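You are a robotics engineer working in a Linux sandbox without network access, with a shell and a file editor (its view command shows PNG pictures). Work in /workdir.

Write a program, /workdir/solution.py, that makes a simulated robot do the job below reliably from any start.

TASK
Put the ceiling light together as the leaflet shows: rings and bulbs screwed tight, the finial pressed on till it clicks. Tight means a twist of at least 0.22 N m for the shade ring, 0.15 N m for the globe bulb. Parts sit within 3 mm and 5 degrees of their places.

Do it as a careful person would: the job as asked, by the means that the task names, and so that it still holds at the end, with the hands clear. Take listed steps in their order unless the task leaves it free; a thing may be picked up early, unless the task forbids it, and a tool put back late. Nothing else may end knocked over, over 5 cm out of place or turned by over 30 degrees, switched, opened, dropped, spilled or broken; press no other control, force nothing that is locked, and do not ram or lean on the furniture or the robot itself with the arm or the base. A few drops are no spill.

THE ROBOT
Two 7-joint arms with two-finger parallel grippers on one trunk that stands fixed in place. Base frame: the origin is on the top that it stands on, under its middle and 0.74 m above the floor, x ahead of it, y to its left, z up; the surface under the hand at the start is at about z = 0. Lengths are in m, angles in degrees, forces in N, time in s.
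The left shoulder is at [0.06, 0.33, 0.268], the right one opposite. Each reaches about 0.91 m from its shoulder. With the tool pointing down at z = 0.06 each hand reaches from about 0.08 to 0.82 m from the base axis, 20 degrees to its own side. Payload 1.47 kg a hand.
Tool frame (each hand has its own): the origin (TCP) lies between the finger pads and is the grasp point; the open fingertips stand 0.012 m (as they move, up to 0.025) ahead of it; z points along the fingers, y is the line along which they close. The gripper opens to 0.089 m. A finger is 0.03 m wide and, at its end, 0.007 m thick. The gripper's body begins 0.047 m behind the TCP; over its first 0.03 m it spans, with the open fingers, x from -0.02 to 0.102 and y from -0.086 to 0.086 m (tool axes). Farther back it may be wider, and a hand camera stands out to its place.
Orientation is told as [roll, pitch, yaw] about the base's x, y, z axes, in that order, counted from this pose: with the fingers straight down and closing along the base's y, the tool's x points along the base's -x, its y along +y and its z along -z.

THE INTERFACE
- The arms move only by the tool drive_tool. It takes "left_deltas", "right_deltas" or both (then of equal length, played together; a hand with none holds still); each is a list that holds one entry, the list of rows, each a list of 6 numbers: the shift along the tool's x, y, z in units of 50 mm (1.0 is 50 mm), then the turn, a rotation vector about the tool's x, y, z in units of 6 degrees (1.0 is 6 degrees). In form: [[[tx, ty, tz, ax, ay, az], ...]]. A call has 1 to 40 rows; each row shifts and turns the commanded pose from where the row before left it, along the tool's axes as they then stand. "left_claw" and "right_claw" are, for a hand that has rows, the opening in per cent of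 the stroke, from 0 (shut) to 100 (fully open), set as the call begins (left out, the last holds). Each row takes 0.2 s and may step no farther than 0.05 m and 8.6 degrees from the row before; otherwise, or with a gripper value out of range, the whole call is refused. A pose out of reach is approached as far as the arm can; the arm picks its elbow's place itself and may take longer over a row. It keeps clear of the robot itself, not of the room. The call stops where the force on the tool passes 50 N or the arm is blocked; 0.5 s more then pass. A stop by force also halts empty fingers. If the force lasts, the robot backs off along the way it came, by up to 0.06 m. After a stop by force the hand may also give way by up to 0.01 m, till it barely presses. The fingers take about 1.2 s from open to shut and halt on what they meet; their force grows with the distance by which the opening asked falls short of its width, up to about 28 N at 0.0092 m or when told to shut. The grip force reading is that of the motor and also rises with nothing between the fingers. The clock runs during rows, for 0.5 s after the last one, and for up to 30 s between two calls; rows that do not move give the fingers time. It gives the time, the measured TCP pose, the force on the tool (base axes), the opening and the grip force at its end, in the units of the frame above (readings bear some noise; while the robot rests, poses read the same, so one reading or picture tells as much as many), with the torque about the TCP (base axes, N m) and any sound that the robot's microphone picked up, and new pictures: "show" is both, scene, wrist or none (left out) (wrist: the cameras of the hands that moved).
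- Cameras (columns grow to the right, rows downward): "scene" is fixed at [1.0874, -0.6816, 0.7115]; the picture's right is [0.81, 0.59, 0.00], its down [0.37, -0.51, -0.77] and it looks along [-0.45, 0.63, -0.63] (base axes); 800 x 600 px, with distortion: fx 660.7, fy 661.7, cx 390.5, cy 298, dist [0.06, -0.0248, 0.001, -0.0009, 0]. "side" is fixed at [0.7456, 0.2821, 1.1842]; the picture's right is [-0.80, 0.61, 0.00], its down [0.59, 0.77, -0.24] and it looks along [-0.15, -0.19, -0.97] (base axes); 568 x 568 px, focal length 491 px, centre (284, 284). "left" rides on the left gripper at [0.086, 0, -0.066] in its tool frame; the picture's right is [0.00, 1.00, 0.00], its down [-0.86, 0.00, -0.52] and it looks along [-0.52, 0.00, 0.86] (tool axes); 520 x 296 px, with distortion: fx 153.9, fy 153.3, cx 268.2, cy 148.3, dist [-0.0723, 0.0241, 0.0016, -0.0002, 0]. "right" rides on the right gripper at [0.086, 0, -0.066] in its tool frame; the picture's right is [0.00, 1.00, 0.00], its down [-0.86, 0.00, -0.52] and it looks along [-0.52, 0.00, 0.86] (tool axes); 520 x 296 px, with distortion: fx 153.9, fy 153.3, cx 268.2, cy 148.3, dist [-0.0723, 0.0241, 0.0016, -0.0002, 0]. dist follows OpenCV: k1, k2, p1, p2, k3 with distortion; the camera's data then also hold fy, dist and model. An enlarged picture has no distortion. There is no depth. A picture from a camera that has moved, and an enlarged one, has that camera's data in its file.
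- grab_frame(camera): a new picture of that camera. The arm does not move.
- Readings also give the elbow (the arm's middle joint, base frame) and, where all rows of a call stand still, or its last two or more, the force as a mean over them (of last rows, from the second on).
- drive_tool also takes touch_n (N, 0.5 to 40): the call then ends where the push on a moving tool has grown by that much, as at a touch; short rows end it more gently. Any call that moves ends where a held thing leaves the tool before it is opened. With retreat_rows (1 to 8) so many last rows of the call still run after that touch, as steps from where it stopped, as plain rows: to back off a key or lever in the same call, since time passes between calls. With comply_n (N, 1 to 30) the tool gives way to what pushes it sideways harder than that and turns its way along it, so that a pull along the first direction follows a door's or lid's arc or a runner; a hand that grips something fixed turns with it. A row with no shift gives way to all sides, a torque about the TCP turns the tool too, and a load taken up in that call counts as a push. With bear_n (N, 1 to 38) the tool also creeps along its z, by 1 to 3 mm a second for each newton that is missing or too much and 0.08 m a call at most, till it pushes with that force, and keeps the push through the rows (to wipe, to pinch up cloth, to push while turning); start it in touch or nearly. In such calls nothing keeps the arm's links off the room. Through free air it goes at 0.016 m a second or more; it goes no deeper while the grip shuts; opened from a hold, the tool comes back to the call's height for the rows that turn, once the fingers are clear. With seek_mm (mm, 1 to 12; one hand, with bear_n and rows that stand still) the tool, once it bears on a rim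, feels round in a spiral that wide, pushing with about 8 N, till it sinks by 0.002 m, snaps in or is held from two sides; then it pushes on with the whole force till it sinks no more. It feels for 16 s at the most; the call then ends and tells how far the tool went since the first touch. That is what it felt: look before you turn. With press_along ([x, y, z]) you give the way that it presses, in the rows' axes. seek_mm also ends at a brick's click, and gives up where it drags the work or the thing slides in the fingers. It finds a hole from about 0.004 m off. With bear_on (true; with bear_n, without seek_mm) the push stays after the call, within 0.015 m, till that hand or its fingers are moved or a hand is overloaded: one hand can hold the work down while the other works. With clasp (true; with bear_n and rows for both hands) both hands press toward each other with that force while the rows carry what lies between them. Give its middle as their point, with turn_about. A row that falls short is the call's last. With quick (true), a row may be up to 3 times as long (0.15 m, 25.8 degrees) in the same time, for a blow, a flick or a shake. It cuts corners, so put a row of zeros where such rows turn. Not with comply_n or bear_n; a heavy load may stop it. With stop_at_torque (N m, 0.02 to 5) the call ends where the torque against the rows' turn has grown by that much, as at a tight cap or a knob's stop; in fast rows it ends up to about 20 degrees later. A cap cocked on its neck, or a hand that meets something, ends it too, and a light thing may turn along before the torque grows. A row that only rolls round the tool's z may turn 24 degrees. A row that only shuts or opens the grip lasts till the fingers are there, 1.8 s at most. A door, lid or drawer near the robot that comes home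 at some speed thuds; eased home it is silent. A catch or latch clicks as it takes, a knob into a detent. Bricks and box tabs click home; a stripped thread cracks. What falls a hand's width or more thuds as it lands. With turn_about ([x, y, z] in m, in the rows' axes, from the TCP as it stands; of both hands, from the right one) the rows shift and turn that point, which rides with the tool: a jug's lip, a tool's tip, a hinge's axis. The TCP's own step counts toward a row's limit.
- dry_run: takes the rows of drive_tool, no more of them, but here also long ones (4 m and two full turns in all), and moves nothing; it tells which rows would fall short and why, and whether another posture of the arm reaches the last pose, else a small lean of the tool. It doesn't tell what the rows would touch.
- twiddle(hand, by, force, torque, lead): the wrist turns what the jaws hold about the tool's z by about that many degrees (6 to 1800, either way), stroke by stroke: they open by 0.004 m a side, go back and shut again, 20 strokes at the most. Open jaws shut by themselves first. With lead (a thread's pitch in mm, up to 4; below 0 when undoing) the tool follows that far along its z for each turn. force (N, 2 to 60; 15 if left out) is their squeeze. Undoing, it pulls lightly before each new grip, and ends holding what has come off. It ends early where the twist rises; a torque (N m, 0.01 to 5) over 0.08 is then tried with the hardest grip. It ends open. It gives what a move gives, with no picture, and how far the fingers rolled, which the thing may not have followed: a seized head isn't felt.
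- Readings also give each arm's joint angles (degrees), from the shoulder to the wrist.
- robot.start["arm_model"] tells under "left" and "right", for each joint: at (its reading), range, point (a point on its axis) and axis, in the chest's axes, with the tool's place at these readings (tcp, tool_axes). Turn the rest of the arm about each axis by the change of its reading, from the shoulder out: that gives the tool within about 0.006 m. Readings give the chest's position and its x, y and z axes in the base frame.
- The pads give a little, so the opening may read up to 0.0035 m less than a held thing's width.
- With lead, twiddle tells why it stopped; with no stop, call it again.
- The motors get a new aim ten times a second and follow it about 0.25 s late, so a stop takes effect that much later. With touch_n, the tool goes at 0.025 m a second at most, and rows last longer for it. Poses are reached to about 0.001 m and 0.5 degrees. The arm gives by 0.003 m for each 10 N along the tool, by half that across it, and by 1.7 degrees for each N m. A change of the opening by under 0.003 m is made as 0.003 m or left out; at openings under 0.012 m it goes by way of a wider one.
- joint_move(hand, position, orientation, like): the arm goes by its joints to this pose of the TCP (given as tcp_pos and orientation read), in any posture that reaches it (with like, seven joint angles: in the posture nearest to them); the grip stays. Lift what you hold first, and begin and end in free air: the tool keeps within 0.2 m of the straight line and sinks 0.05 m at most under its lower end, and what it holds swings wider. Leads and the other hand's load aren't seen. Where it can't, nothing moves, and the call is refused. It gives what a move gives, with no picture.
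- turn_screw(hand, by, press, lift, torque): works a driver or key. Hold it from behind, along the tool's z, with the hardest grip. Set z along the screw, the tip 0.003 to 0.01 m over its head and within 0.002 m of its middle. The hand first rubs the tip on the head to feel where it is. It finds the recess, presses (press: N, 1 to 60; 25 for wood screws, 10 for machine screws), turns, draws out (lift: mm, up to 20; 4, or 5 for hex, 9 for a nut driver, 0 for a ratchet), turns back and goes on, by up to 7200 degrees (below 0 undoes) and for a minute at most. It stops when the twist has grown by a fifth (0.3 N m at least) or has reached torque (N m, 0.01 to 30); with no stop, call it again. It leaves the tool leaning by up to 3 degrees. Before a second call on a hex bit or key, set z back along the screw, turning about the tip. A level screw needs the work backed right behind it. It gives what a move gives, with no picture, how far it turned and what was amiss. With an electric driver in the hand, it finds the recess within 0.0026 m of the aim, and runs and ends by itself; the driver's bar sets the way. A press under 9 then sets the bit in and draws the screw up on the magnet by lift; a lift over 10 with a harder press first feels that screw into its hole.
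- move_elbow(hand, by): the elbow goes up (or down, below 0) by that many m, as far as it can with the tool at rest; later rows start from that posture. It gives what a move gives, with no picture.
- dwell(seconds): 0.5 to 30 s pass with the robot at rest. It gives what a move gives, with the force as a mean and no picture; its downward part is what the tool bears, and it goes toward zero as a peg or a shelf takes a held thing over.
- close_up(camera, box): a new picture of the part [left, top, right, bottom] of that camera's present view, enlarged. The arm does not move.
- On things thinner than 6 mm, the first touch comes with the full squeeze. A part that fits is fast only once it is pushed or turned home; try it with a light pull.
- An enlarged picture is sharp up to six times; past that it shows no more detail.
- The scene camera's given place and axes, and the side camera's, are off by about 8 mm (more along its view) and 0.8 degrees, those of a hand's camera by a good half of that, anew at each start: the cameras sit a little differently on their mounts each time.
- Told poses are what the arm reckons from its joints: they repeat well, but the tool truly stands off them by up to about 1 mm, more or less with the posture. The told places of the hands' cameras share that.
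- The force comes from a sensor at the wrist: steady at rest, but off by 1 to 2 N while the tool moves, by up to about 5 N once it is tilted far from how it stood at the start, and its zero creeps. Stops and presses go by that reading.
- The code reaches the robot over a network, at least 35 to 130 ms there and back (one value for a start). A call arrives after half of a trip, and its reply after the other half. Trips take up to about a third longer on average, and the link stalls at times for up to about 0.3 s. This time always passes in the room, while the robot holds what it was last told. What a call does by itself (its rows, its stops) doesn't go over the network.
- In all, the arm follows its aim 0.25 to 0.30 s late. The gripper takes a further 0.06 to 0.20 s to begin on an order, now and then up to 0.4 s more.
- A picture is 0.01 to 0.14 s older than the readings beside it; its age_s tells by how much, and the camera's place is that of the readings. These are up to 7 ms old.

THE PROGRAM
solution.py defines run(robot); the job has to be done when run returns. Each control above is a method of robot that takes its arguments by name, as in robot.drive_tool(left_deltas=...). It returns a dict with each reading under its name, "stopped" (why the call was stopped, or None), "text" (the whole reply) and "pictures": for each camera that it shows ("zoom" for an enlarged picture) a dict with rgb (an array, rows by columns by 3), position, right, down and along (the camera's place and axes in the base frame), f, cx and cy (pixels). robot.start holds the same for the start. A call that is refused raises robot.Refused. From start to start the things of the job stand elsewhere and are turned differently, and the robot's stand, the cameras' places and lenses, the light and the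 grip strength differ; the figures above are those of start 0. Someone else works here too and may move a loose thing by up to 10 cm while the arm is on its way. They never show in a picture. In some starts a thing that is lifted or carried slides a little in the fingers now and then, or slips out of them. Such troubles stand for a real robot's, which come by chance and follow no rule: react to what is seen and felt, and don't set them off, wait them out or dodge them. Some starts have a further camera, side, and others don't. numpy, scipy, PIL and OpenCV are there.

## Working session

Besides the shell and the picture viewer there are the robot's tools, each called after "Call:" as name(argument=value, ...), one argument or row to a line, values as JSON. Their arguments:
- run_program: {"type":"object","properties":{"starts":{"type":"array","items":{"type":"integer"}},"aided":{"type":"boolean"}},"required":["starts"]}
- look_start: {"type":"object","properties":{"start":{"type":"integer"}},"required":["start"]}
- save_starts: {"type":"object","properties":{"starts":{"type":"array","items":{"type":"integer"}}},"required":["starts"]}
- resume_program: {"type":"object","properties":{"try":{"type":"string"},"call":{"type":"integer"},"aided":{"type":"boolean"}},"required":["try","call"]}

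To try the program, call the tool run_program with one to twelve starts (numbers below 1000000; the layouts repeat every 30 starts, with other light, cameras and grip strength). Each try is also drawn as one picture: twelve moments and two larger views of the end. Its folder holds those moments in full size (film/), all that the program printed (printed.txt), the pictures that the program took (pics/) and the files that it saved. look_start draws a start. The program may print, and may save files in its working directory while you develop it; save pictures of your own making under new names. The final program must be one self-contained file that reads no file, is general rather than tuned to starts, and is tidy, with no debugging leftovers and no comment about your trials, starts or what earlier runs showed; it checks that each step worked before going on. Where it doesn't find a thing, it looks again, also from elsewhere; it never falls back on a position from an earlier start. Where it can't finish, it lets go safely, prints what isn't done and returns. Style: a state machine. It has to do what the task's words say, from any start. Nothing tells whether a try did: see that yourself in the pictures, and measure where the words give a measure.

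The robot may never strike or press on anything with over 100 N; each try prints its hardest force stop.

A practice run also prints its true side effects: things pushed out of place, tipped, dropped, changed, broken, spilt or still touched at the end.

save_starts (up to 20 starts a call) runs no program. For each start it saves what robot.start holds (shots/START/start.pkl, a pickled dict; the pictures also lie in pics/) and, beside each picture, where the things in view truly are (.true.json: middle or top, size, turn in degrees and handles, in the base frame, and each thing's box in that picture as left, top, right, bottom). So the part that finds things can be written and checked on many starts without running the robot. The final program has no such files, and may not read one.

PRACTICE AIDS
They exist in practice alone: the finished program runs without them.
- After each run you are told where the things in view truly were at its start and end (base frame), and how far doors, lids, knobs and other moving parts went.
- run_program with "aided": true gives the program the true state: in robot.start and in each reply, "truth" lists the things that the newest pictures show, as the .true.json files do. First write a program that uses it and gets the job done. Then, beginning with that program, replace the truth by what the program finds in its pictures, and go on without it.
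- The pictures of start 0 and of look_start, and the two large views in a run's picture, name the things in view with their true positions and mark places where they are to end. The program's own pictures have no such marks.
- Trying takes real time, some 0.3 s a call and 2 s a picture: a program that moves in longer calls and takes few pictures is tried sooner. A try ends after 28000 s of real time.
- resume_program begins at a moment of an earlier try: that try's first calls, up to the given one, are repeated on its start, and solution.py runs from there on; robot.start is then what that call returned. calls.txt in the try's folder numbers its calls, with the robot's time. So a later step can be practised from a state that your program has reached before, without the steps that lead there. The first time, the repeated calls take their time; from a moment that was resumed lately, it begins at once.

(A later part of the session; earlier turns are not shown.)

View /workdir/runs/003_start0/pics/002_zoom.png

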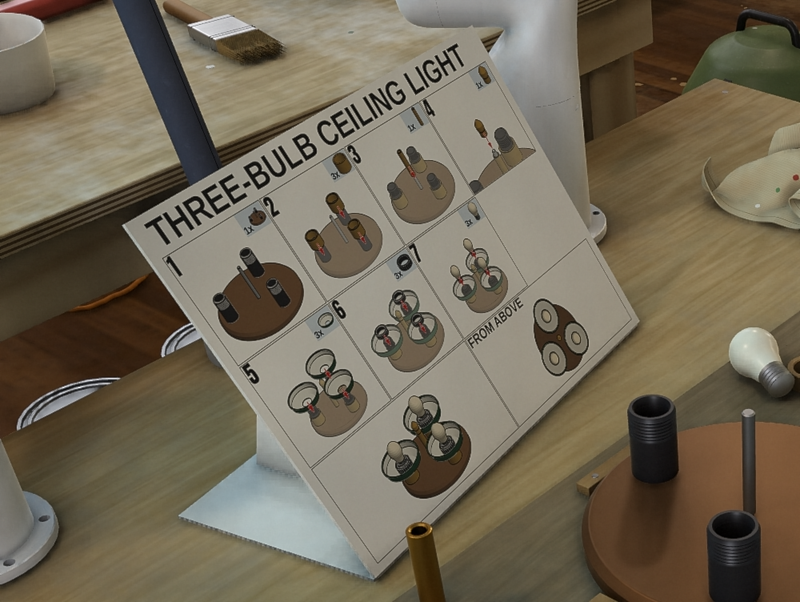

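View /workdir/runs/003_start0/pics/006_zoom.png

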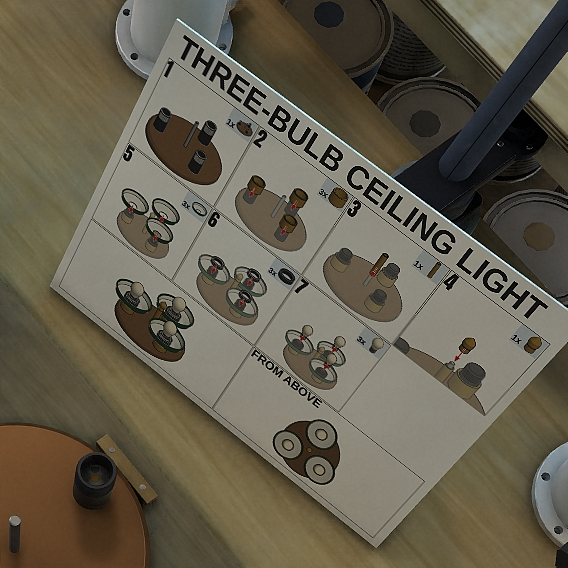

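View /workdir/runs/003_start0/pics/007_zoom.png

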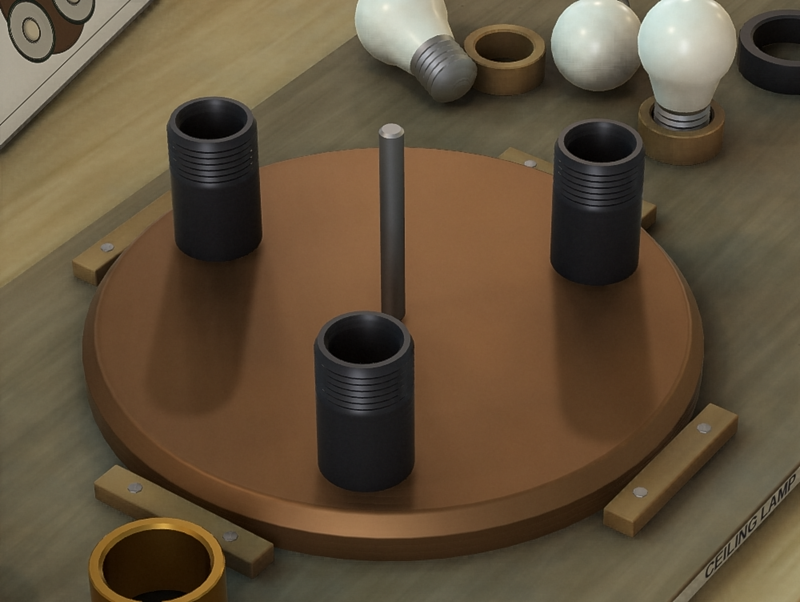

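View /workdir/runs/003_start0/pics/008_zoom.png

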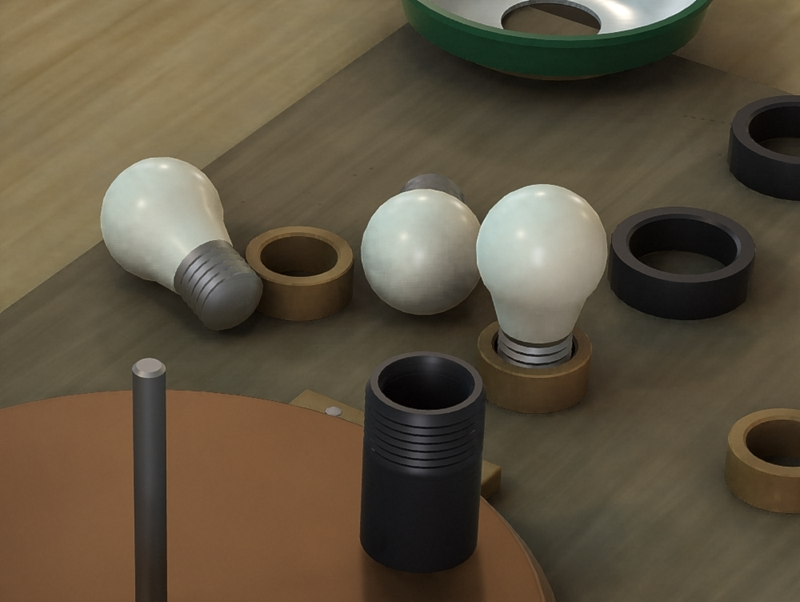

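View /workdir/runs/003_start0/pics/009_zoom.png

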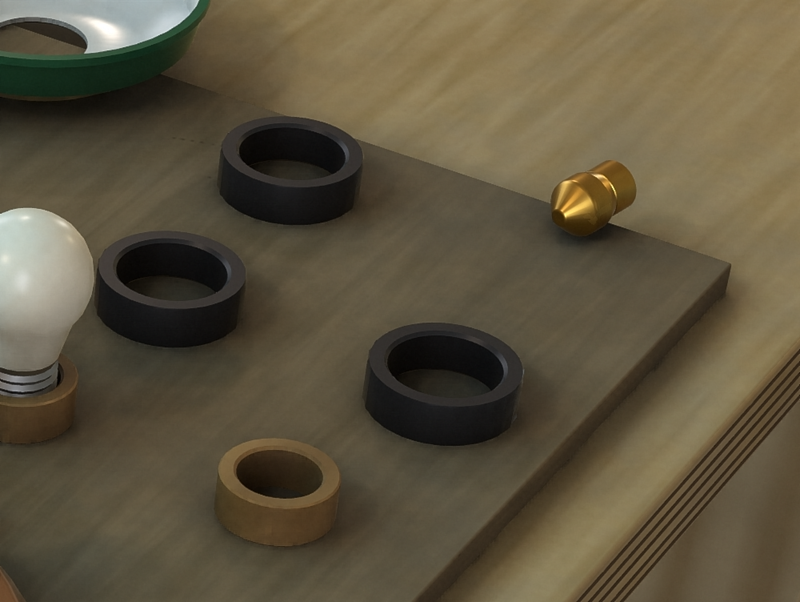

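View /workdir/runs/003_start0/pics/010_zoom.png

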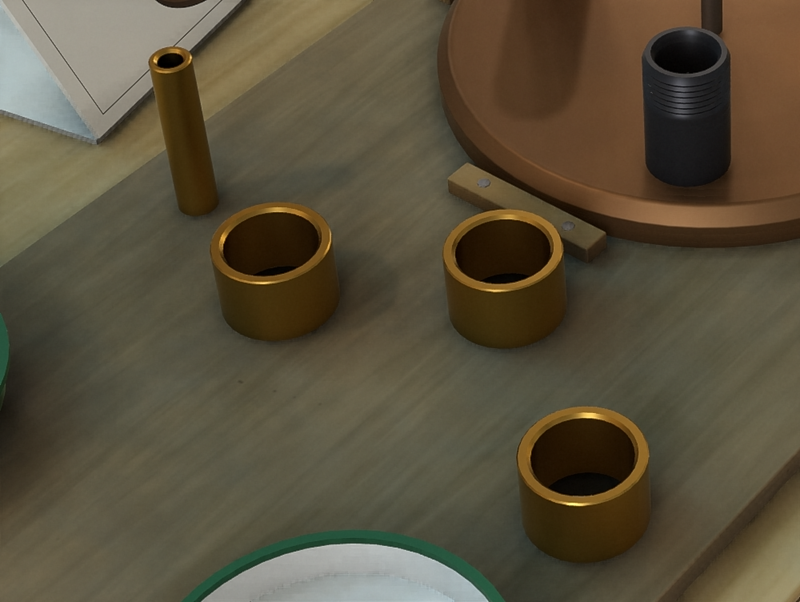

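View /workdir/runs/003_start0/pics/011_zoom.png

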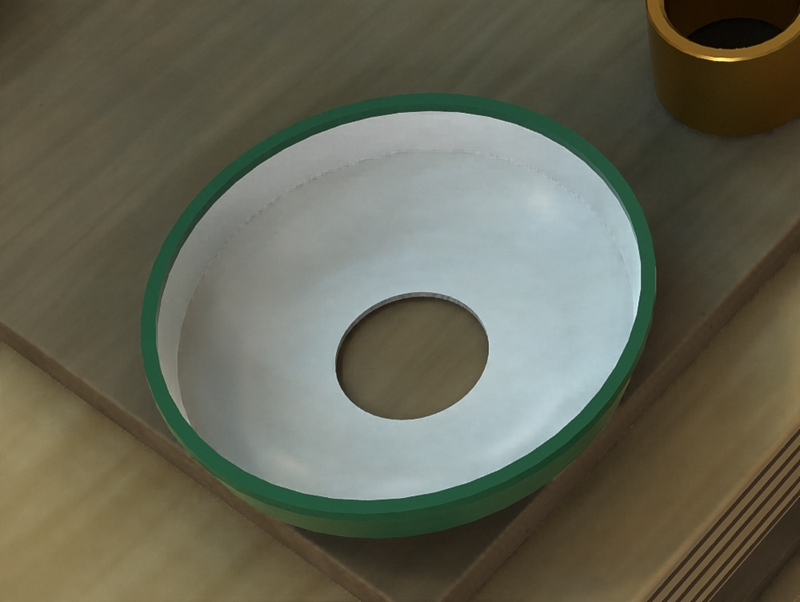

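```bash
cd /workdir; mkdir -p tmp; cat > t1.py <<'E'
import json,pickle,numpy as np,cv2
for s in range(20):
    st=pickle.load(open(f'shots/{s}/start.pkl','rb'))
    T={}
    for c in st['pictures']:
        for t in json.load(open(f'shots/{s}/pics/000_{c}.true.json'))['things']:
            T[(t['name'],tuple(t['centre']))]=t
    p=st['pictures']['scene']
    print('==',s,list(st['pictures']),st['left_tcp_pos'],st['right_tcp_pos'],st['chest position'],p['position'],p['along'],p['f'], st['pictures']['side']['position'] if 'side' in st['pictures'] else None)
    for k,t in sorted(T.items()):
        print('  ',t['name'],t['centre'],t.get('size'),t.get('yaw'),t.get('tilt'),t.get('foot_top_z'))
E
python3 t1.py > tmp/all.txt; grep == tmp/all.txt; sed -n 19,75p tmp/all.txt
python3 - <<'E'
import pickle,numpy as np,cv2
ims=[pickle.load(open(f'/workdir/shots/{s}/start.pkl','rb'))['pictures']['scene']['rgb'] for s in range(20)]
for k in range(5):
    a=ims[4*k:4*k+4]
    cv2.imwrite(f'/workdir/tmp/m{k}.png',np.vstack([np.hstack(a[:2]),np.hstack(a[2:])])[:,:,::-1])
E
```

```text
== 0 ['scene', 'right', 'left', 'side'] [0.3666, 0.1371, 0.3159] [0.3964, -0.2393, 0.2748] [-0.0001, 0.0, 0.268] [ 1.0874 -0.6816  0.7115] [-0.4538  0.6257 -0.6345] 660.7 [0.7456 0.2821 1.1842]
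== 1 ['scene', 'right', 'left', 'side'] [0.3822, 0.0845, 0.2962] [0.4085, -0.218, 0.2609] [0.0, -0.0001, 0.268] [ 0.7905 -0.8204  0.7727] [-0.1576  0.6729 -0.7227] 559.1 [ 0.9248 -0.2347  1.1135]
== 2 ['scene', 'right', 'left', 'side'] [0.3813, 0.0894, 0.311] [0.3899, -0.2491, 0.2828] [0.0002, 0.0, 0.2681] [ 0.859  -0.6588  0.9176] [-0.2617  0.5702 -0.7787] 725.8 [0.8968 0.0769 1.1778]
== 3 ['scene', 'right', 'left', 'side'] [0.3688, 0.1319, 0.3506] [0.364, -0.1431, 0.3484] [-0.0002, 0.0, 0.2681] [1.1481 0.6683 0.8032] [-0.5175 -0.5506 -0.6549] 644.4 [ 0.8976 -0.2351  1.1445]
== 4 ['scene', 'right', 'left', 'side'] [0.2794, 0.6652, 0.3402] [0.4238, -0.1853, 0.2848] [0.0, -0.0001, 0.268] [ 1.3113 -0.4496  0.8978] [-0.6325  0.4049 -0.6603] 629.1 [0.8535 0.2396 1.2828]
== 5 ['scene', 'right', 'left', 'side'] [0.3762, 0.108, 0.3094] [0.3959, -0.2398, 0.3033] [-0.0001, 0.0001, 0.268] [ 0.8527 -0.5462  0.9652] [-0.2259  0.4404 -0.8689] 570.8 [0.9763 0.1662 1.0913]
== 6 ['scene', 'right', 'left', 'side'] [0.3546, 0.6015, 0.3664] [0.3694, -0.1288, 0.3011] [-0.0001, 0.0, 0.2681] [0.8955 0.6441 1.053 ] [-0.3504 -0.4493 -0.8218] 608.6 [1.0369 0.0664 1.1889]
== 7 ['scene', 'right', 'left', 'side'] [0.4448, 0.1286, 0.2752] [0.4335, -0.1621, 0.2651] [-0.0001, -0.0001, 0.2678] [1.2053 0.5997 1.2672] [-0.4449 -0.388  -0.8072] 811.9 [0.7046 0.0432 1.207 ]
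== 8 ['scene', 'right', 'left', 'side'] [0.3703, 0.1277, 0.327] [0.3569, -0.1609, 0.3524] [0.0001, -0.0, 0.268] [1.2444 0.8392 1.0625] [-0.4752 -0.586  -0.6563] 811.9 [ 0.8779 -0.2296  1.1188]
== 9 ['scene', 'right', 'left', 'side'] [0.3841, 0.0721, 0.3397] [0.4461, -0.2248, 0.2691] [-0.0001, -0.0, 0.2679] [0.9411 0.6072 0.9302] [-0.3508 -0.5393 -0.7656] 588.2 [ 0.8702 -0.0661  1.1894]
== 10 ['scene', 'right', 'left', 'side'] [0.4584, 0.6583, 0.2701] [0.4209, -0.1936, 0.2626] [-0.0, -0.0001, 0.2681] [1.0739 0.8866 0.6949] [-0.4973 -0.6767 -0.5429] 596.8 [0.814  0.0823 1.2198]
== 11 ['scene', 'right', 'left', 'side'] [0.4151, 0.2043, 0.2695] [0.4208, -0.1934, 0.3174] [-0.0003, -0.0001, 0.268] [1.283  0.5095 0.7952] [-0.658  -0.4084 -0.6327] 715.7 [ 0.8713 -0.2388  1.1502]
== 12 ['scene', 'right', 'left', 'side'] [0.3675, 0.1354, 0.3389] [0.4165, -0.202, 0.2829] [-0.0002, -0.0001, 0.2678] [1.0237 0.5811 0.8732] [-0.4503 -0.5037 -0.7372] 674.3 [0.8211 0.0504 1.1807]
== 13 ['scene', 'right', 'left', 'side'] [0.3452, 0.1851, 0.3458] [0.4428, -0.136, 0.2766] [-0.0, 0.0001, 0.268] [0.9137 0.7036 1.0039] [-0.2922 -0.5043 -0.8126] 574.2 [0.7099 0.01   1.2323]
== 14 ['scene', 'right', 'left', 'side'] [0.424, 0.1863, 0.2805] [0.4365, -0.1537, 0.2705] [0.0001, 0.0001, 0.2681] [0.8725 0.8284 0.6985] [-0.2417 -0.7128 -0.6584] 614.5 [ 0.9211 -0.0629  1.1183]
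== 15 ['scene', 'right', 'left', 'side'] [0.4359, 0.1554, 0.2792] [0.4062, -0.2226, 0.2991] [0.0001, -0.0001, 0.268] [ 0.9847 -0.6297  0.8822] [-0.358   0.5045 -0.7857] 644.6 [0.923  0.063  1.1399]
== 16 ['scene', 'right', 'left', 'side'] [0.372, 0.1235, 0.3318] [0.3852, -0.2565, 0.3549] [0.0, 0.0, 0.2681] [ 0.7877 -0.8111  0.8433] [-0.2044  0.6459 -0.7356] 623.2 [ 0.9018 -0.0378  1.1559]
== 17 ['scene', 'right', 'left', 'side'] [0.3474, 0.1806, 0.359] [0.4163, -0.2031, 0.2856] [-0.0, 0.0, 0.2681] [ 1.0135 -0.4606  0.9256] [-0.384   0.4564 -0.8026] 593.3 [0.805  0.1562 1.124 ]
== 18 ['scene', 'right', 'left', 'side'] [0.3635, 0.1455, 0.354] [0.4226, -0.1892, 0.301] [-0.0001, 0.0001, 0.2682] [0.8548 0.8423 0.6995] [-0.2715 -0.7437 -0.6109] 636.0 [0.8916 0.0068 1.1447]
== 19 ['scene', 'right', 'left', 'side'] [0.3559, 0.1622, 0.3369] [0.4483, -0.115, 0.2593] [-0.0001, -0.0001, 0.2681] [0.8256 0.7488 0.8588] [-0.2905 -0.5726 -0.7666] 580.1 [0.7563 0.1166 1.154 ]
   enamel shade [0.423, -0.39, 0.028] [0.134, 0.134, 0.031] -171.0 0 [0.012, 0.043]
   enamel shade [0.467, 0.335, 0.028] [0.134, 0.134, 0.031] 90.0 0 [0.012, 0.043]
   enamel shade [0.666, -0.468, 0.026] [0.134, 0.134, 0.031] 72.0 15 [-0.011, 0.063]
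   finial [0.68, 0.362, 0.029] [0.022, 0.022, 0.033] 90.0 0 [0.012, 0.045]
   globe bulb [0.465, 0.185, 0.05] [0.045, 0.045, 0.076] 90.0 0 [0.012, 0.088]
   globe bulb [0.565, 0.185, 0.05] [0.045, 0.045, 0.076] 90.0 0 [0.012, 0.088]
   globe bulb [0.665, 0.185, 0.05] [0.045, 0.045, 0.076] 90.0 0 [0.012, 0.088]
   lamp canopy [0.55, -0.02, 0.068] [0.26, 0.26, 0.112] 90.0 0 [0.012, 0.124]
   light leaflet [0.226, -0.033, 0.133] [0.42, 0.193, 0.265] 90.0 0 [0.0, 0.265]
   shade ring [0.577, 0.263, 0.02] [0.053, 0.053, 0.016] 175.0 0 [0.012, 0.028]
   shade ring [0.652, 0.433, 0.016] [0.053, 0.053, 0.016] 29.0 19 [-0.003, 0.035]
   shade ring [0.68, 0.275, 0.02] [0.053, 0.053, 0.016] 90.0 0 [0.012, 0.028]
   socket sleeve [0.505, -0.26, 0.029] [0.05, 0.05, 0.034] 94.0 0 [0.012, 0.046]
   socket sleeve [0.588, -0.235, 0.029] [0.05, 0.05, 0.034] 90.0 0 [0.012, 0.046]
   socket sleeve [0.692, -0.229, 0.029] [0.05, 0.05, 0.034] -52.0 0 [0.012, 0.046]
   stem tube [0.425, -0.235, 0.053] [0.018, 0.018, 0.082] 90.0 0 [0.012, 0.094]
== 2 ['scene', 'right', 'left', 'side'] [0.3813, 0.0894, 0.311] [0.3899, -0.2491, 0.2828] [0.0002, 0.0, 0.2681] [ 0.859  -0.6588  0.9176] [-0.2617  0.5702 -0.7787] 725.8 [0.8968 0.0769 1.1778]
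   enamel shade [0.421, -0.382, 0.028] [0.134, 0.134, 0.031] -171.0 0 [0.012, 0.043]
   enamel shade [0.432, 0.415, 0.028] [0.134, 0.134, 0.031] -115.0 0 [0.012, 0.043]
   enamel shade [0.637, -0.291, 0.028] [0.134, 0.134, 0.031] 90.0 0 [0.012, 0.043]
   finial [0.724, 0.41, 0.023] [0.022, 0.022, 0.033] 48.0 93 [0.008, 0.038]
   globe bulb [0.424, 0.293, 0.031] [0.045, 0.045, 0.076] 127.0 78 [-0.004, 0.065]
   globe bulb [0.437, 0.209, 0.031] [0.045, 0.045, 0.076] -79.0 78 [-0.004, 0.065]
   globe bulb [0.665, 0.235, 0.05] [0.045, 0.045, 0.076] 90.0 0 [0.012, 0.088]
   lamp canopy [0.55, 0.03, 0.068] [0.26, 0.26, 0.112] 90.0 0 [0.012, 0.124]
   light leaflet [0.208, -0.038, 0.133] [0.42, 0.193, 0.265] 82.0 0 [0.0, 0.265]
   shade ring [0.519, 0.224, 0.02] [0.053, 0.053, 0.016] -145.0 0 [0.012, 0.028]
   shade ring [0.567, 0.41, 0.02] [0.053, 0.053, 0.016] 173.0 0 [0.012, 0.028]
   shade ring [0.595, 0.325, 0.02] [0.053, 0.053, 0.016] 90.0 0 [0.012, 0.028]
   socket sleeve [0.506, -0.185, 0.029] [0.05, 0.05, 0.034] 90.0 0 [0.012, 0.046]
   socket sleeve [0.588, -0.185, 0.029] [0.05, 0.05, 0.034] 90.0 0 [0.012, 0.046]
   socket sleeve [0.711, -0.167, 0.029] [0.05, 0.05, 0.034] 141.0 0 [0.012, 0.046]
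   stem tube [0.425, -0.185, 0.053] [0.018, 0.018, 0.082] 90.0 0 [0.012, 0.094]
== 3 ['scene', 'right', 'left', 'side'] [0.3688, 0.1319, 0.3506] [0.364, -0.1431, 0.3484] [-0.0002, 0.0, 0.2681] [1.1481 0.6683 0.8032] [-0.5175 -0.5506 -0.6549] 644.4 [ 0.8976 -0.2351  1.1445]
   enamel shade [0.412, 0.436, 0.028] [0.134, 0.134, 0.031] 169.0 0 [0.012, 0.043]
   enamel shade [0.44, -0.296, 0.028] [0.134, 0.134, 0.031] -91.0 0 [0.012, 0.043]
   enamel shade [0.649, -0.38, 0.028] [0.134, 0.134, 0.031] 30.0 0 [0.012, 0.043]
   finial [0.686, 0.449, 0.023] [0.022, 0.022, 0.033] -43.0 93 [0.009, 0.036]
   globe bulb [0.413, 0.29, 0.031] [0.045, 0.045, 0.076] 157.0 78 [-0.004, 0.065]
   globe bulb [0.605, 0.255, 0.031] [0.045, 0.045, 0.076] -3.0 79 [-0.004, 0.066]
   globe bulb [0.665, 0.235, 0.05] [0.045, 0.045, 0.076] 90.0 0 [0.012, 0.088]
   lamp canopy [0.55, 0.03, 0.068] [0.26, 0.26, 0.112] 90.0 0 [0.012, 0.124]
   light leaflet [0.202, -0.059, 0.133] [0.42, 0.193, 0.265] 95.0 0 [0.0, 0.265]
   shade ring [0.595, 0.325, 0.02] [0.053, 0.053, 0.016] 90.0 0 [0.012, 0.028]
   shade ring [0.606, 0.507, 0.008] [0.053, 0.053, 0.016] 90.0 0 [0.0, 0.016]
   shade ring [0.68, 0.325, 0.02] [0.053, 0.053, 0.016] 90.0 0 [0.012, 0.028]
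   socket sleeve [0.506, -0.185, 0.029] [0.05, 0.05, 0.034] 90.0 0 [0.012, 0.046]
   socket sleeve [0.601, -0.197, 0.029] [0.05, 0.05, 0.034] -93.0 0 [0.012, 0.046]
   socket sleeve [0.719, -0.198, 0.029] [0.05, 0.05, 0.034] 7.0 0 [0.012, 0.046]
   stem tube [0.425, -0.185, 0.053] [0.018, 0.018, 0.082] 90.0 0 [0.012, 0.094]
== 4 ['scene', 'right', 'left', 'side'] [0.2794, 0.6652, 0.3402] [0.4238, -0.1853, 0.2848] [0.0, -0.0001, 0.268] [ 1.3113 -0.4496  0.8978] [-0.6325  0.4049 -0.6603] 629.1 [0.8535 0.2396 1.2828]
   drop cloth [0.222, 0.59, 0.025] None None None None
   enamel shade [0.429, -0.417, 0.026] [0.134, 0.134, 0.031] 177.0 15 [-0.007, 0.06]
   enamel shade [0.456, 0.45, 0.028] [0.134, 0.134, 0.031] 1.0 0 [0.012, 0.043]
   enamel shade [0.668, -0.385, 0.028] [0.134, 0.134, 0.031] -110.0 0 [0.012, 0.043]
   finial [0.688, 0.375, 0.023] [0.022, 0.022, 0.033] -60.0 93 [0.011, 0.035]
   globe bulb [0.486, 0.265, 0.031] [0.045, 0.045, 0.076] -80.0 78 [0.0, 0.063]
```

View /workdir/tmp/m0.png

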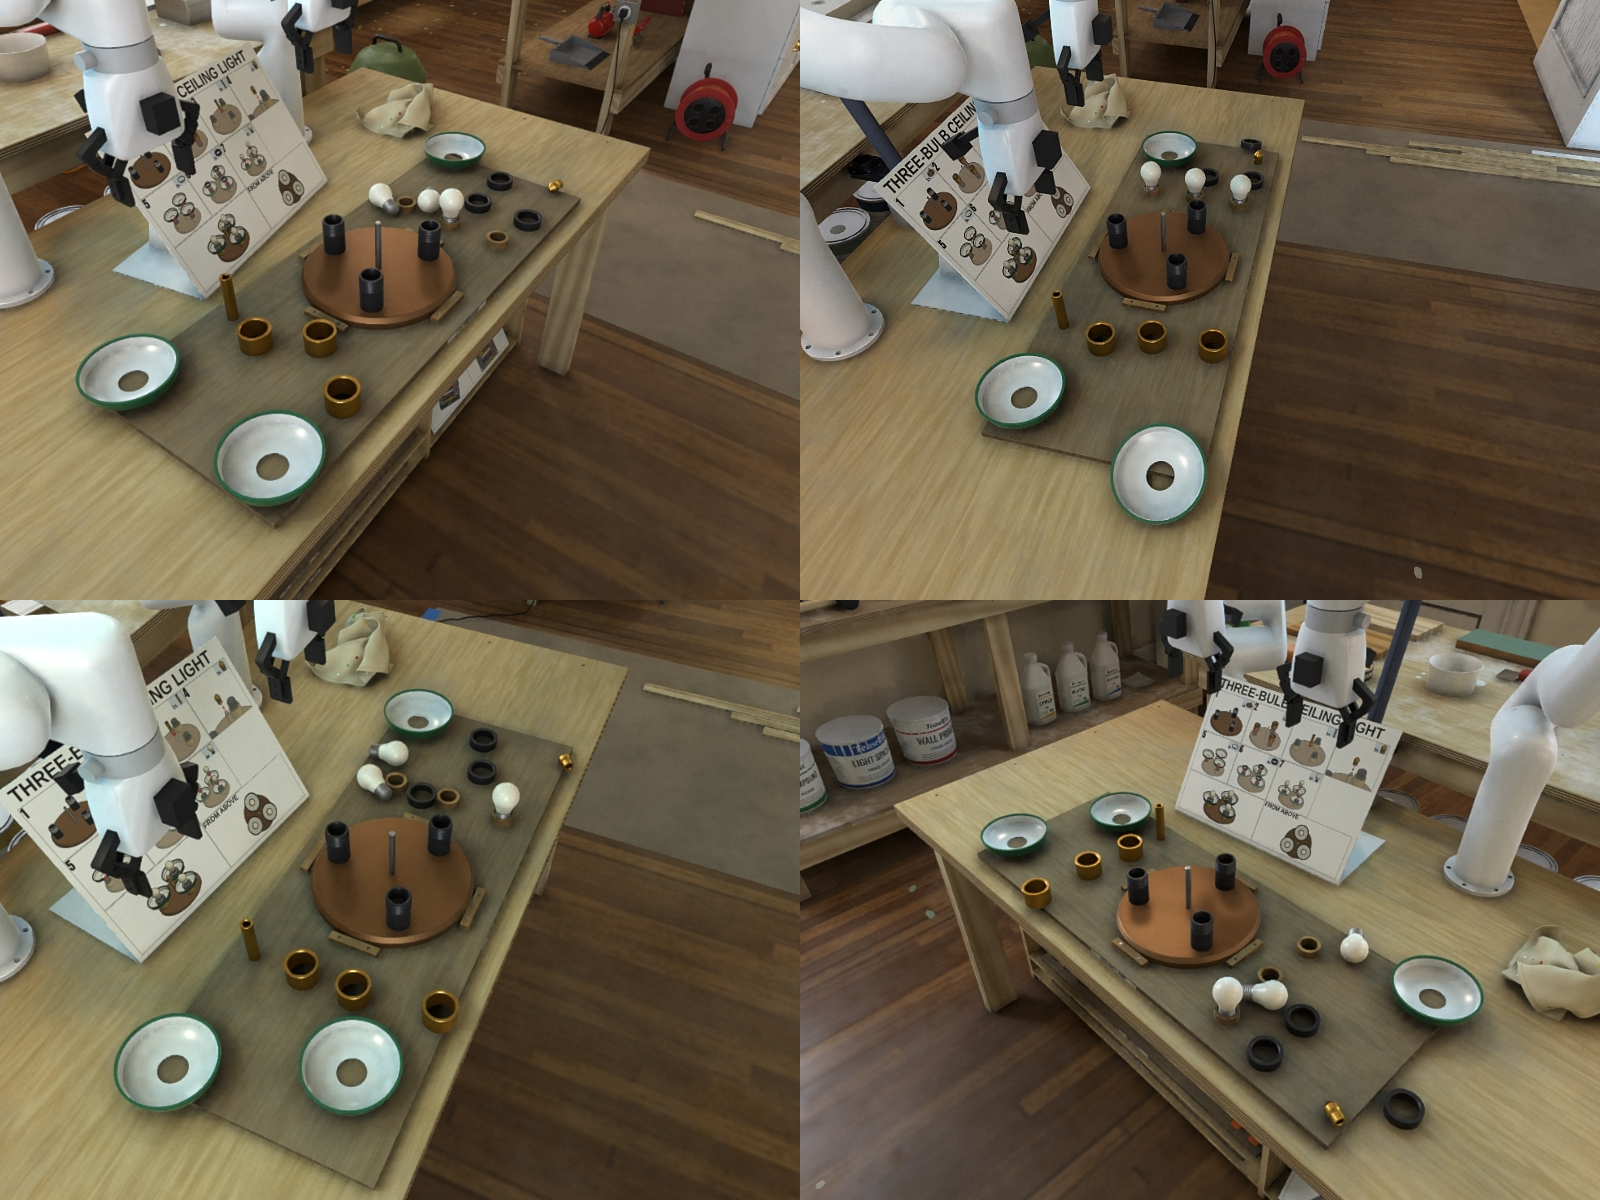

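View /workdir/tmp/m1.png

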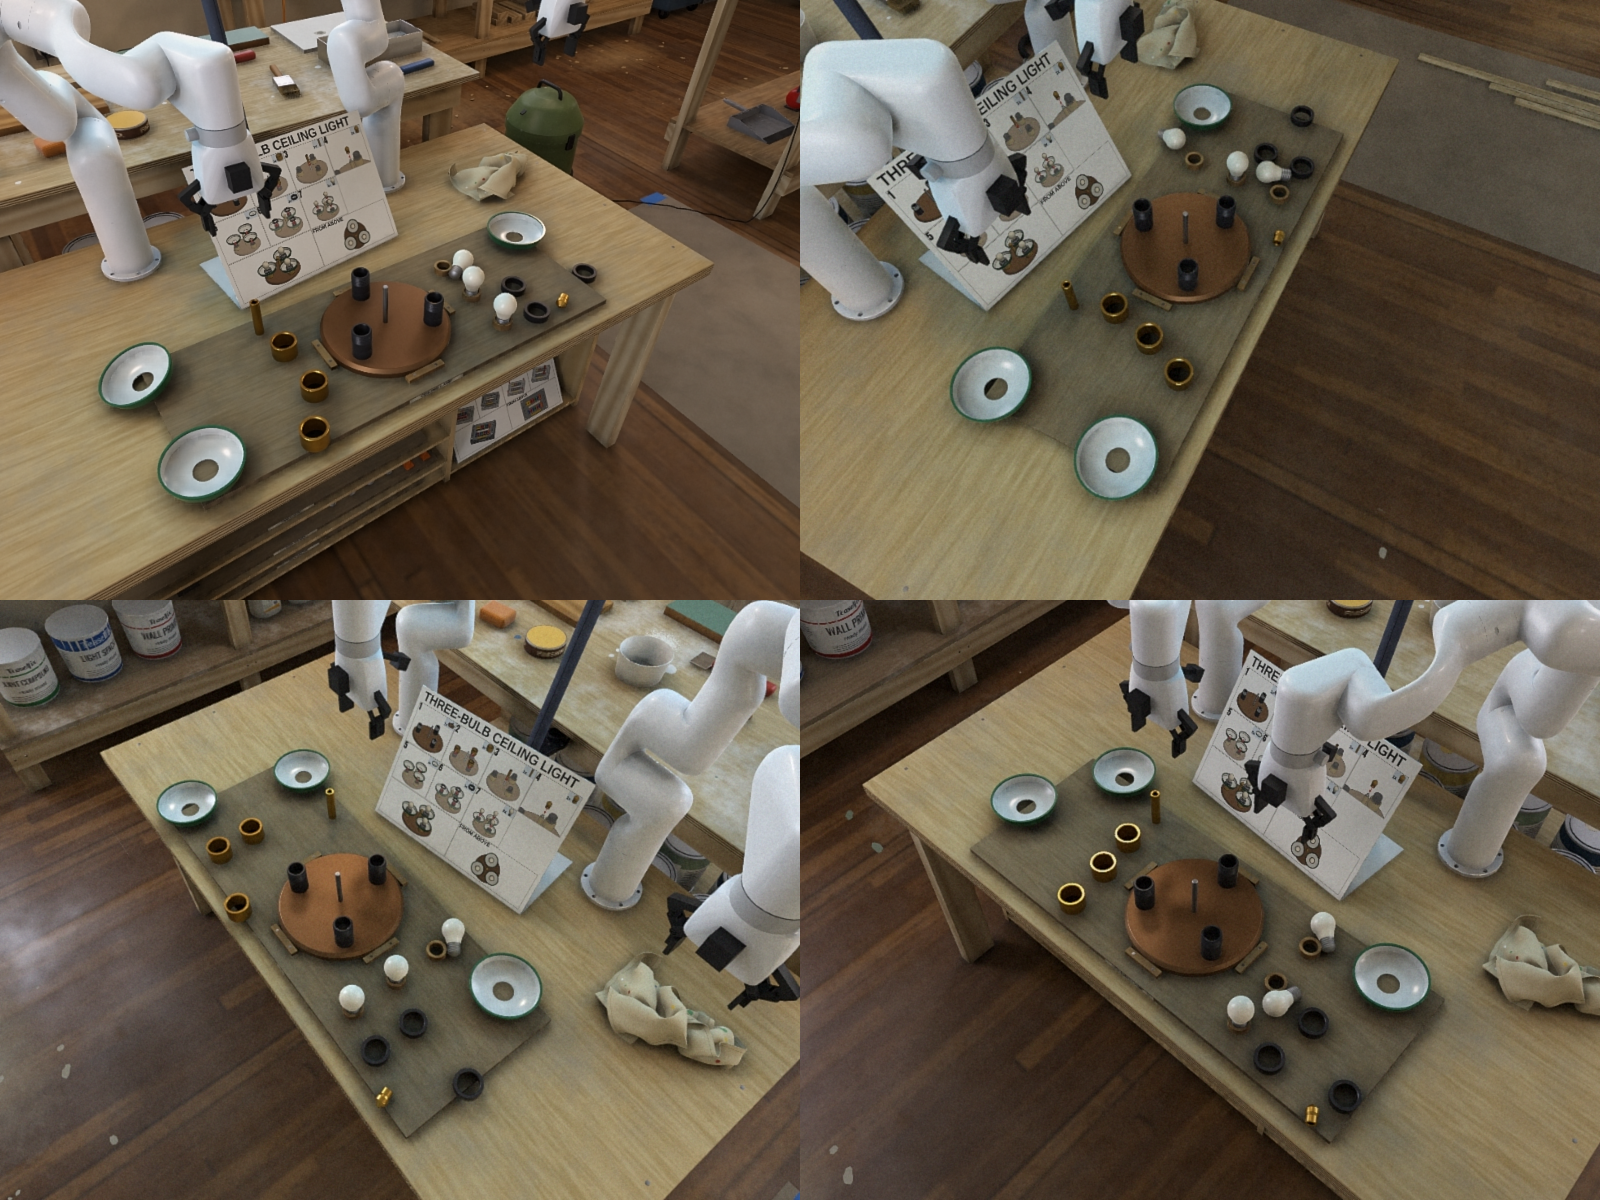

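```bash
cd /workdir; for k in canopy leaflet tube finial sleeve 'shade ring' enamel bulb cloth; do echo "## $k"; awk -v k="$k" '/^==/{s=$2} $0~k && !/^==/{print s, $0}' tmp/all.txt | sed -E 's/ +[a-z ]+ \[/ [/; s/\] \[[^]]*\]/]/; s/ \[[^]]*\]$//' | tr '\n' ';' ; echo; done; grep -vE 'canopy|leaflet|tube|finial|sleeve|shade|bulb|==|cloth' tmp/all.txt | sort | uniq -c
```

```text
## canopy
0 [0.55, 0.03, 0.068] 90.0 0;1 [0.55, -0.02, 0.068] 90.0 0;2 [0.55, 0.03, 0.068] 90.0 0;3 [0.55, 0.03, 0.068] 90.0 0;5 [0.55, 0.03, 0.068] 90.0 0;6 [0.55, 0.03, 0.068] 90.0 0;7 [0.55, 0.03, 0.068] 90.0 0;8 [0.55, 0.03, 0.068] 90.0 0;9 [0.55, -0.02, 0.068] 90.0 0;11 [0.55, 0.03, 0.068] 90.0 0;12 [0.5, -0.02, 0.068] 90.0 0;13 [0.55, 0.13, 0.068] 90.0 0;14 [0.55, 0.03, 0.068] 90.0 0;15 [0.5, -0.02, 0.068] 90.0 0;16 [0.5, -0.02, 0.068] 90.0 0;17 [0.55, 0.03, 0.068] 90.0 0;18 [0.55, 0.03, 0.068] 90.0 0;19 [0.5, 0.08, 0.068] 90.0 0;
## leaflet
0 [0.213, 0.012, 0.133] 101.0 0;1 [0.226, -0.033, 0.133] 90.0 0;2 [0.208, -0.038, 0.133] 82.0 0;3 [0.202, -0.059, 0.133] 95.0 0;4 [0.217, 0.012, 0.133] 96.0 0;5 [0.225, -0.042, 0.133] 80.0 0;6 [0.204, 0.045, 0.133] 99.0 0;8 [0.232, 0.02, 0.133] 91.0 0;9 [0.197, 0.017, 0.133] 88.0 0;10 [0.233, 0.043, 0.133] 90.0 0;11 [0.232, 0.025, 0.133] 80.0 0;12 [0.171, 0.015, 0.133] 87.0 0;13 [0.225, 0.065, 0.133] 93.0 0;14 [0.231, -0.022, 0.133] 85.0 0;16 [0.208, -0.066, 0.133] 91.0 0;17 [0.242, 0.111, 0.133] 90.0 0;18 [0.194, 0.01, 0.133] 87.0 0;
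## tube
0 [0.425, -0.185, 0.053] 90.0 0;1 [0.425, -0.235, 0.053] 90.0 0;2 [0.425, -0.185, 0.053] 90.0 0;3 [0.425, -0.185, 0.053] 90.0 0;4 [0.425, -0.185, 0.053] 90.0 0;5 [0.425, -0.185, 0.053] 90.0 0;6 [0.425, -0.185, 0.053] 90.0 0;7 [0.425, -0.185, 0.053] 90.0 0;8 [0.425, -0.185, 0.053] 90.0 0;9 [0.425, -0.235, 0.053] 90.0 0;10 [0.425, -0.185, 0.053] 90.0 0;11 [0.425, -0.185, 0.053] 90.0 0;12 [0.375, -0.235, 0.053] 90.0 0;13 [0.425, -0.085, 0.053] 90.0 0;14 [0.425, -0.185, 0.053] 90.0 0;15 [0.375, -0.235, 0.053] 90.0 0;16 [0.375, -0.235, 0.053] 90.0 0;17 [0.425, -0.185, 0.053] 90.0 0;18 [0.425, -0.185, 0.053] 90.0 0;19 [0.375, -0.135, 0.053] 90.0 0;
## finial
0 [0.67, 0.461, 0.023] -35.0 93;1 [0.68, 0.362, 0.029] 90.0 0;2 [0.724, 0.41, 0.023] 48.0 93;3 [0.686, 0.449, 0.023] -43.0 93;4 [0.688, 0.375, 0.023] -60.0 93;5 [0.707, 0.132, 0.023] 31.0 93;6 [0.719, 0.399, 0.023] -51.0 93;7 [0.713, 0.423, 0.023] -81.0 93;8 [0.705, 0.264, 0.023] 175.0 93;9 [0.683, 0.334, 0.023] 42.0 93;10 [0.714, 0.448, 0.023] -8.0 93;11 [0.722, 0.127, 0.023] -158.0 93;12 [0.649, 0.342, 0.023] -84.0 93;13 [0.679, 0.555, 0.023] -138.0 93;14 [0.68, 0.412, 0.029] 90.0 0;15 [0.672, 0.385, 0.023] 74.0 93;16 [0.63, 0.362, 0.029] 90.0 0;17 [0.676, 0.467, 0.023] 34.0 93;18 [0.697, 0.426, 0.023] 68.0 93;19 [0.673, 0.434, 0.023] 45.0 93;
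## sleeve
0 [0.498, -0.208, 0.029] 48.0 0;0 [0.579, -0.155, 0.029] 167.0 0;0 [0.677, -0.224, 0.029] -97.0 0;1 [0.505, -0.26, 0.029] 94.0 0;1 [0.588, -0.235, 0.029] 90.0 0;1 [0.692, -0.229, 0.029] -52.0 0;2 [0.506, -0.185, 0.029] 90.0 0;2 [0.588, -0.185, 0.029] 90.0 0;2 [0.711, -0.167, 0.029] 141.0 0;3 [0.506, -0.185, 0.029] 90.0 0;3 [0.601, -0.197, 0.029] -93.0 0;3 [0.719, -0.198, 0.029] 7.0 0;4 [0.502, -0.167, 0.029] -169.0 0;4 [0.619, -0.164, 0.029] -166.0 0;4 [0.71, -0.211, 0.029] -145.0 0;5 [0.501, -0.16, 0.029] -154.0 0;5 [0.588, -0.185, 0.029] 90.0 0;5 [0.667, -0.221, 0.029] 87.0 0;6 [0.599, -0.243, 0.029] 176.0 0;6 [0.682, -0.238, 0.029] -129.0 0;6 [0.724, -0.083, 0.029] -160.0 0;7 [0.506, -0.185, 0.029] 90.0 0;7 [0.589, -0.169, 0.029] 128.0 0;7 [0.682, -0.159, 0.029] 123.0 0;8 [0.519, -0.185, 0.029] -69.0 0;8 [0.602, -0.211, 0.029] 179.0 0;8 [0.723, -0.199, 0.029] 112.0 0;9 [0.506, -0.235, 0.029] 90.0 0;9 [0.592, -0.268, 0.029] -82.0 0;9 [0.671, -0.195, 0.029] -111.0 0;10 [0.542, -0.166, 0.029] 88.0 0;10 [0.617, -0.167, 0.029] -112.0 0;10 [0.701, -0.198, 0.029] 164.0 0;11 [0.506, -0.217, 0.029] 62.0 0;11 [0.701, -0.152, 0.029] -108.0 0;11 [0.723, 0.076, 0.029] 90.0 0;12 [0.46, -0.294, 0.029] 5.0 0;12 [0.538, -0.235, 0.029] 90.0 0;12 [0.62, -0.235, 0.029] 90.0 0;13 [0.506, -0.085, 0.029] 90.0 0;13 [0.588, -0.085, 0.029] 90.0 0;13 [0.714, -0.077, 0.029] -11.0 0;14 [0.506, -0.185, 0.029] 90.0 0;14 [0.627, -0.207, 0.029] 44.0 0;14 [0.718, -0.213, 0.029] -70.0 0;15 [0.456, -0.235, 0.029] 90.0 0;15 [0.57, -0.253, 0.029] 67.0 0;15 [0.673, -0.254, 0.029] -18.0 0;16 [0.469, -0.219, 0.029] -95.0 0;16 [0.538, -0.235, 0.029] 90.0 0;16 [0.626, -0.214, 0.029] -1.0 0;17 [0.501, -0.164, 0.029] 65.0 0;17 [0.588, -0.185, 0.029] 90.0 0;17 [0.709, -0.155, 0.029] -175.0 0;18 [0.506,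 -0.185, 0.029] 90.0 0;18 [0.634, -0.167, 0.029] -27.0 0;18 [0.717, -0.185, 0.029] -75.0 0;19 [0.456, -0.135, 0.029] 90.0 0;19 [0.54, -0.167, 0.029] 89.0 0;19 [0.615, -0.096, 0.029] 152.0 0;
## shade ring
0 [0.569, 0.421, 0.02] 92.0 0;0 [0.574, 0.323, 0.02] 4.0 0;0 [0.68, 0.325, 0.02] 90.0 0;1 [0.577, 0.263, 0.02] 175.0 0;1 [0.652, 0.433, 0.016] 29.0 19;1 [0.68, 0.275, 0.02] 90.0 0;2 [0.519, 0.224, 0.02] -145.0 0;2 [0.567, 0.41, 0.02] 173.0 0;2 [0.595, 0.325, 0.02] 90.0 0;3 [0.595, 0.325, 0.02] 90.0 0;3 [0.606, 0.507, 0.008] 90.0 0;3 [0.68, 0.325, 0.02] 90.0 0;4 [0.595, 0.325, 0.02] 90.0 0;4 [0.635, 0.497, 0.008] 138.0 0;4 [0.681, 0.312, 0.02] 153.0 0;5 [0.595, 0.325, 0.02] 90.0 0;5 [0.623, 0.468, 0.02] -82.0 0;5 [0.68, 0.325, 0.02] 90.0 0;6 [0.589, 0.468, 0.02] 156.0 0;6 [0.595, 0.325, 0.02] 90.0 0;6 [0.68, 0.325, 0.02] 90.0 0;7 [0.582, 0.329, 0.02] 106.0 0;7 [0.653, 0.445, 0.02] 97.0 0;7 [0.683, 0.314, 0.02] 3.0 0;8 [0.35, 0.308, 0.008] -161.0 0;8 [0.595, 0.325, 0.02] 90.0 0;8 [0.68, 0.325, 0.02] 90.0 0;9 [0.594, 0.447, 0.014] -30.0 13;9 [0.595, 0.275, 0.02] 90.0 0;9 [0.68, 0.275, 0.02] 90.0 0;10 [0.583, 0.482, 0.016] 149.0 19;10 [0.595, 0.325, 0.02] 90.0 0;10 [0.68, 0.325, 0.02] 90.0 0;11 [0.595, 0.325, 0.02] 90.0 0;11 [0.646, 0.465, 0.02] 27.0 0;11 [0.68, 0.325, 0.02] 90.0 0;12 [0.545, 0.275, 0.02] 90.0 0;12 [0.557, 0.404, 0.02] -127.0 0;12 [0.63, 0.275, 0.02] 90.0 0;13 [0.595, 0.425, 0.02] 90.0 0;13 [0.61, 0.563, 0.02] -18.0 0;13 [0.68, 0.425, 0.02] 90.0 0;14 [0.4, 0.267, 0.02] -16.0 0;14 [0.648, 0.504, 0.008] -175.0 0;14 [0.674, 0.334, 0.02] -136.0 0;15 [0.521, 0.273, 0.02] -55.0 0;15 [0.546, 0.373, 0.02] 57.0 0;15 [0.63, 0.275, 0.02] 90.0 0;16 [0.473, 0.282, 0.02] -7.0 0;16 [0.501, 0.373, 0.02] -27.0 0;16 [0.63, 0.275, 0.02] 90.0 0;17 [0.595, 0.325, 0.02] 90.0 0;17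 [0.595, 0.412, 0.02] 90.0 0;17 [0.68, 0.325, 0.02] 90.0 0;18 [0.595, 0.325, 0.02] 90.0 0;18 [0.61, 0.465, 0.02] -7.0 0;18 [0.68, 0.325, 0.02] 90.0 0;19 [0.467, 0.296, 0.02] -171.0 0;19 [0.544, 0.364, 0.02] -168.0 0;19 [0.567, 0.552, 0.008] -14.0 0;
## enamel
0 [0.412, -0.362, 0.028] 81.0 0;0 [0.436, 0.458, 0.028] -39.0 0;0 [0.67, -0.354, 0.028] -174.0 0;1 [0.423, -0.39, 0.028] -171.0 0;1 [0.467, 0.335, 0.028] 90.0 0;1 [0.666, -0.468, 0.026] 72.0 15;2 [0.421, -0.382, 0.028] -171.0 0;2 [0.432, 0.415, 0.028] -115.0 0;2 [0.637, -0.291, 0.028] 90.0 0;3 [0.412, 0.436, 0.028] 169.0 0;3 [0.44, -0.296, 0.028] -91.0 0;3 [0.649, -0.38, 0.028] 30.0 0;4 [0.429, -0.417, 0.026] 177.0 15;4 [0.456, 0.45, 0.028] 1.0 0;4 [0.668, -0.385, 0.028] -110.0 0;5 [0.395, -0.384, 0.028] -124.0 0;5 [0.414, 0.375, 0.028] 5.0 0;5 [0.645, -0.393, 0.028] 69.0 0;6 [0.41, -0.331, 0.028] 159.0 0;6 [0.418, 0.376, 0.028] -143.0 0;6 [0.674, -0.398, 0.028] -53.0 0;7 [0.386, -0.313, 0.028] 75.0 0;7 [0.428, 0.38, 0.028] -152.0 0;7 [0.578, -0.408, 0.028] -105.0 0;8 [0.378, -0.355, 0.026] 47.0 16;8 [0.487, 0.439, 0.028] 95.0 0;8 [0.656, -0.37, 0.028] 145.0 0;9 [0.428, 0.383, 0.028] -159.0 0;9 [0.454, -0.474, 0.025] -87.0 13;9 [0.629, -0.414, 0.028] 1.0 0;10 [0.427, -0.387, 0.028] 68.0 0;10 [0.447, 0.393, 0.028] 87.0 0;10 [0.643, -0.401, 0.028] 169.0 0;11 [0.36, -0.32, 0.023] 71.0 11;11 [0.407, 0.409, 0.028] 76.0 0;11 [0.646, -0.369, 0.028] -128.0 0;12 [0.327, -0.363, 0.026] 79.0 15;12 [0.355, 0.35, 0.028] 58.0 0;12 [0.615, -0.403, 0.028] -35.0 0;13 [0.446, -0.32, 0.025] -133.0 15;13 [0.457, 0.546, 0.028] 75.0 0;13 [0.658, -0.301, 0.028] -143.0 0;14 [0.399, -0.348, 0.028] 73.0 0;14 [0.478, 0.415, 0.028] 178.0 0;14 [0.671, -0.402, 0.028] -180.0 0;15 [0.357, -0.367, 0.028] -75.0 0;15 [0.404, 0.399, 0.028] -8.0 0;15 [0.616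, -0.432, 0.028] -86.0 0;16 [0.33, 0.315, 0.027] 156.0 16;16 [0.393, -0.441, 0.028] 19.0 0;16 [0.601, -0.414, 0.028] -120.0 0;17 [0.387, -0.309, 0.028] -36.0 0;17 [0.467, 0.385, 0.028] 90.0 0;17 [0.582, -0.374, 0.028] -171.0 0;18 [0.378, 0.374, 0.026] -87.0 15;18 [0.42, -0.344, 0.028] -141.0 0;18 [0.669, -0.329, 0.028] -35.0 0;19 [0.323, 0.407, 0.025] 23.0 14;19 [0.42, -0.275, 0.028] 90.0 0;19 [0.593, -0.332, 0.028] -53.0 0;
## bulb
0 [0.431, 0.211, 0.031] -75.0 78;0 [0.498, 0.268, 0.031] 66.0 78;0 [0.565, 0.235, 0.05] 90.0 0;1 [0.465, 0.185, 0.05] 90.0 0;1 [0.565, 0.185, 0.05] 90.0 0;1 [0.665, 0.185, 0.05] 90.0 0;2 [0.424, 0.293, 0.031] 127.0 78;2 [0.437, 0.209, 0.031] -79.0 78;2 [0.665, 0.235, 0.05] 90.0 0;3 [0.413, 0.29, 0.031] 157.0 78;3 [0.605, 0.255, 0.031] -3.0 79;3 [0.665, 0.235, 0.05] 90.0 0;4 [0.486, 0.265, 0.031] -80.0 78;4 [0.565, 0.235, 0.05] 90.0 0;4 [0.665, 0.235, 0.05] 90.0 0;5 [0.391, 0.266, 0.028] 123.0 69;5 [0.565, 0.235, 0.05] 90.0 0;5 [0.635, 0.274, 0.031] 103.0 79;6 [0.423, 0.236, 0.031] -1.0 78;6 [0.565, 0.235, 0.05] 90.0 0;6 [0.665, 0.235, 0.05] 90.0 0;7 [0.426, 0.238, 0.031] -2.0 78;7 [0.587, 0.266, 0.031] 113.0 78;7 [0.665, 0.235, 0.05] 90.0 0;8 [0.407, 0.226, 0.031] -33.0 78;8 [0.496, 0.318, 0.031] -155.0 78;8 [0.525, 0.221, 0.031] -107.0 78;9 [0.364, 0.234, 0.019] 159.0 79;9 [0.489, 0.218, 0.031] -125.0 78;9 [0.629, 0.215, 0.031] 117.0 79;10 [0.36, 0.217, 0.027] 175.0 78;10 [0.53, 0.245, 0.031] -3.0 78;10 [0.665, 0.235, 0.05] 90.0 0;11 [0.481, 0.269, 0.031] -81.0 78;11 [0.565, 0.235, 0.05] 90.0 0;11 [0.665, 0.235, 0.05] 90.0 0;12 [0.355, 0.202, 0.031] -81.0 78;12 [0.415, 0.185, 0.05] 90.0 0;12 [0.615, 0.185, 0.05] 90.0 0;13 [0.338, 0.317, 0.019] -164.0 79;13 [0.565, 0.335, 0.05] 90.0 0;13 [0.665, 0.335, 0.05] 90.0 0;14 [0.509, 0.302, 0.031] 47.0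 79;14 [0.565, 0.235, 0.05] 90.0 0;14 [0.619, 0.212, 0.031] -172.0 79;15 [0.273, 0.338, 0.019] -63.0 78;15 [0.43, 0.259, 0.031] -3.0 78;15 [0.553, 0.177, 0.031] -151.0 78;16 [0.515, 0.185, 0.05] 90.0 0;16 [0.565, 0.266, 0.031] 4.0 78;16 [0.615, 0.185, 0.05] 90.0 0;17 [0.355, 0.28, 0.019] 177.0 78;17 [0.434, 0.259, 0.031] -163.0 78;17 [0.528, 0.257, 0.031] -170.0 78;18 [0.404, 0.233, 0.03] 101.0 77;18 [0.499, 0.271, 0.031] 74.0 78;18 [0.665, 0.235, 0.05] 90.0 0;19 [0.329, 0.272, 0.028] 166.0 59;19 [0.565, 0.283, 0.031] -15.0 79;19 [0.611, 0.35, 0.031] 154.0 78;
## cloth
4 [0.222, 0.59, 0.025] None None None None;10 [0.222, 0.59, 0.025] None None None None;
      1    lamp work board [0.505, -0.02, 0.015] [0.88, 0.34, 0.03] 90.0 0 [0.0, 0.03]
      1    lamp work board [0.505, 0.08, 0.015] [0.88, 0.34, 0.03] 90.0 0 [0.0, 0.03]
      1    lamp work board [0.555, 0.03, 0.015] [0.88, 0.34, 0.03] 90.0 0 [0.0, 0.03]
```

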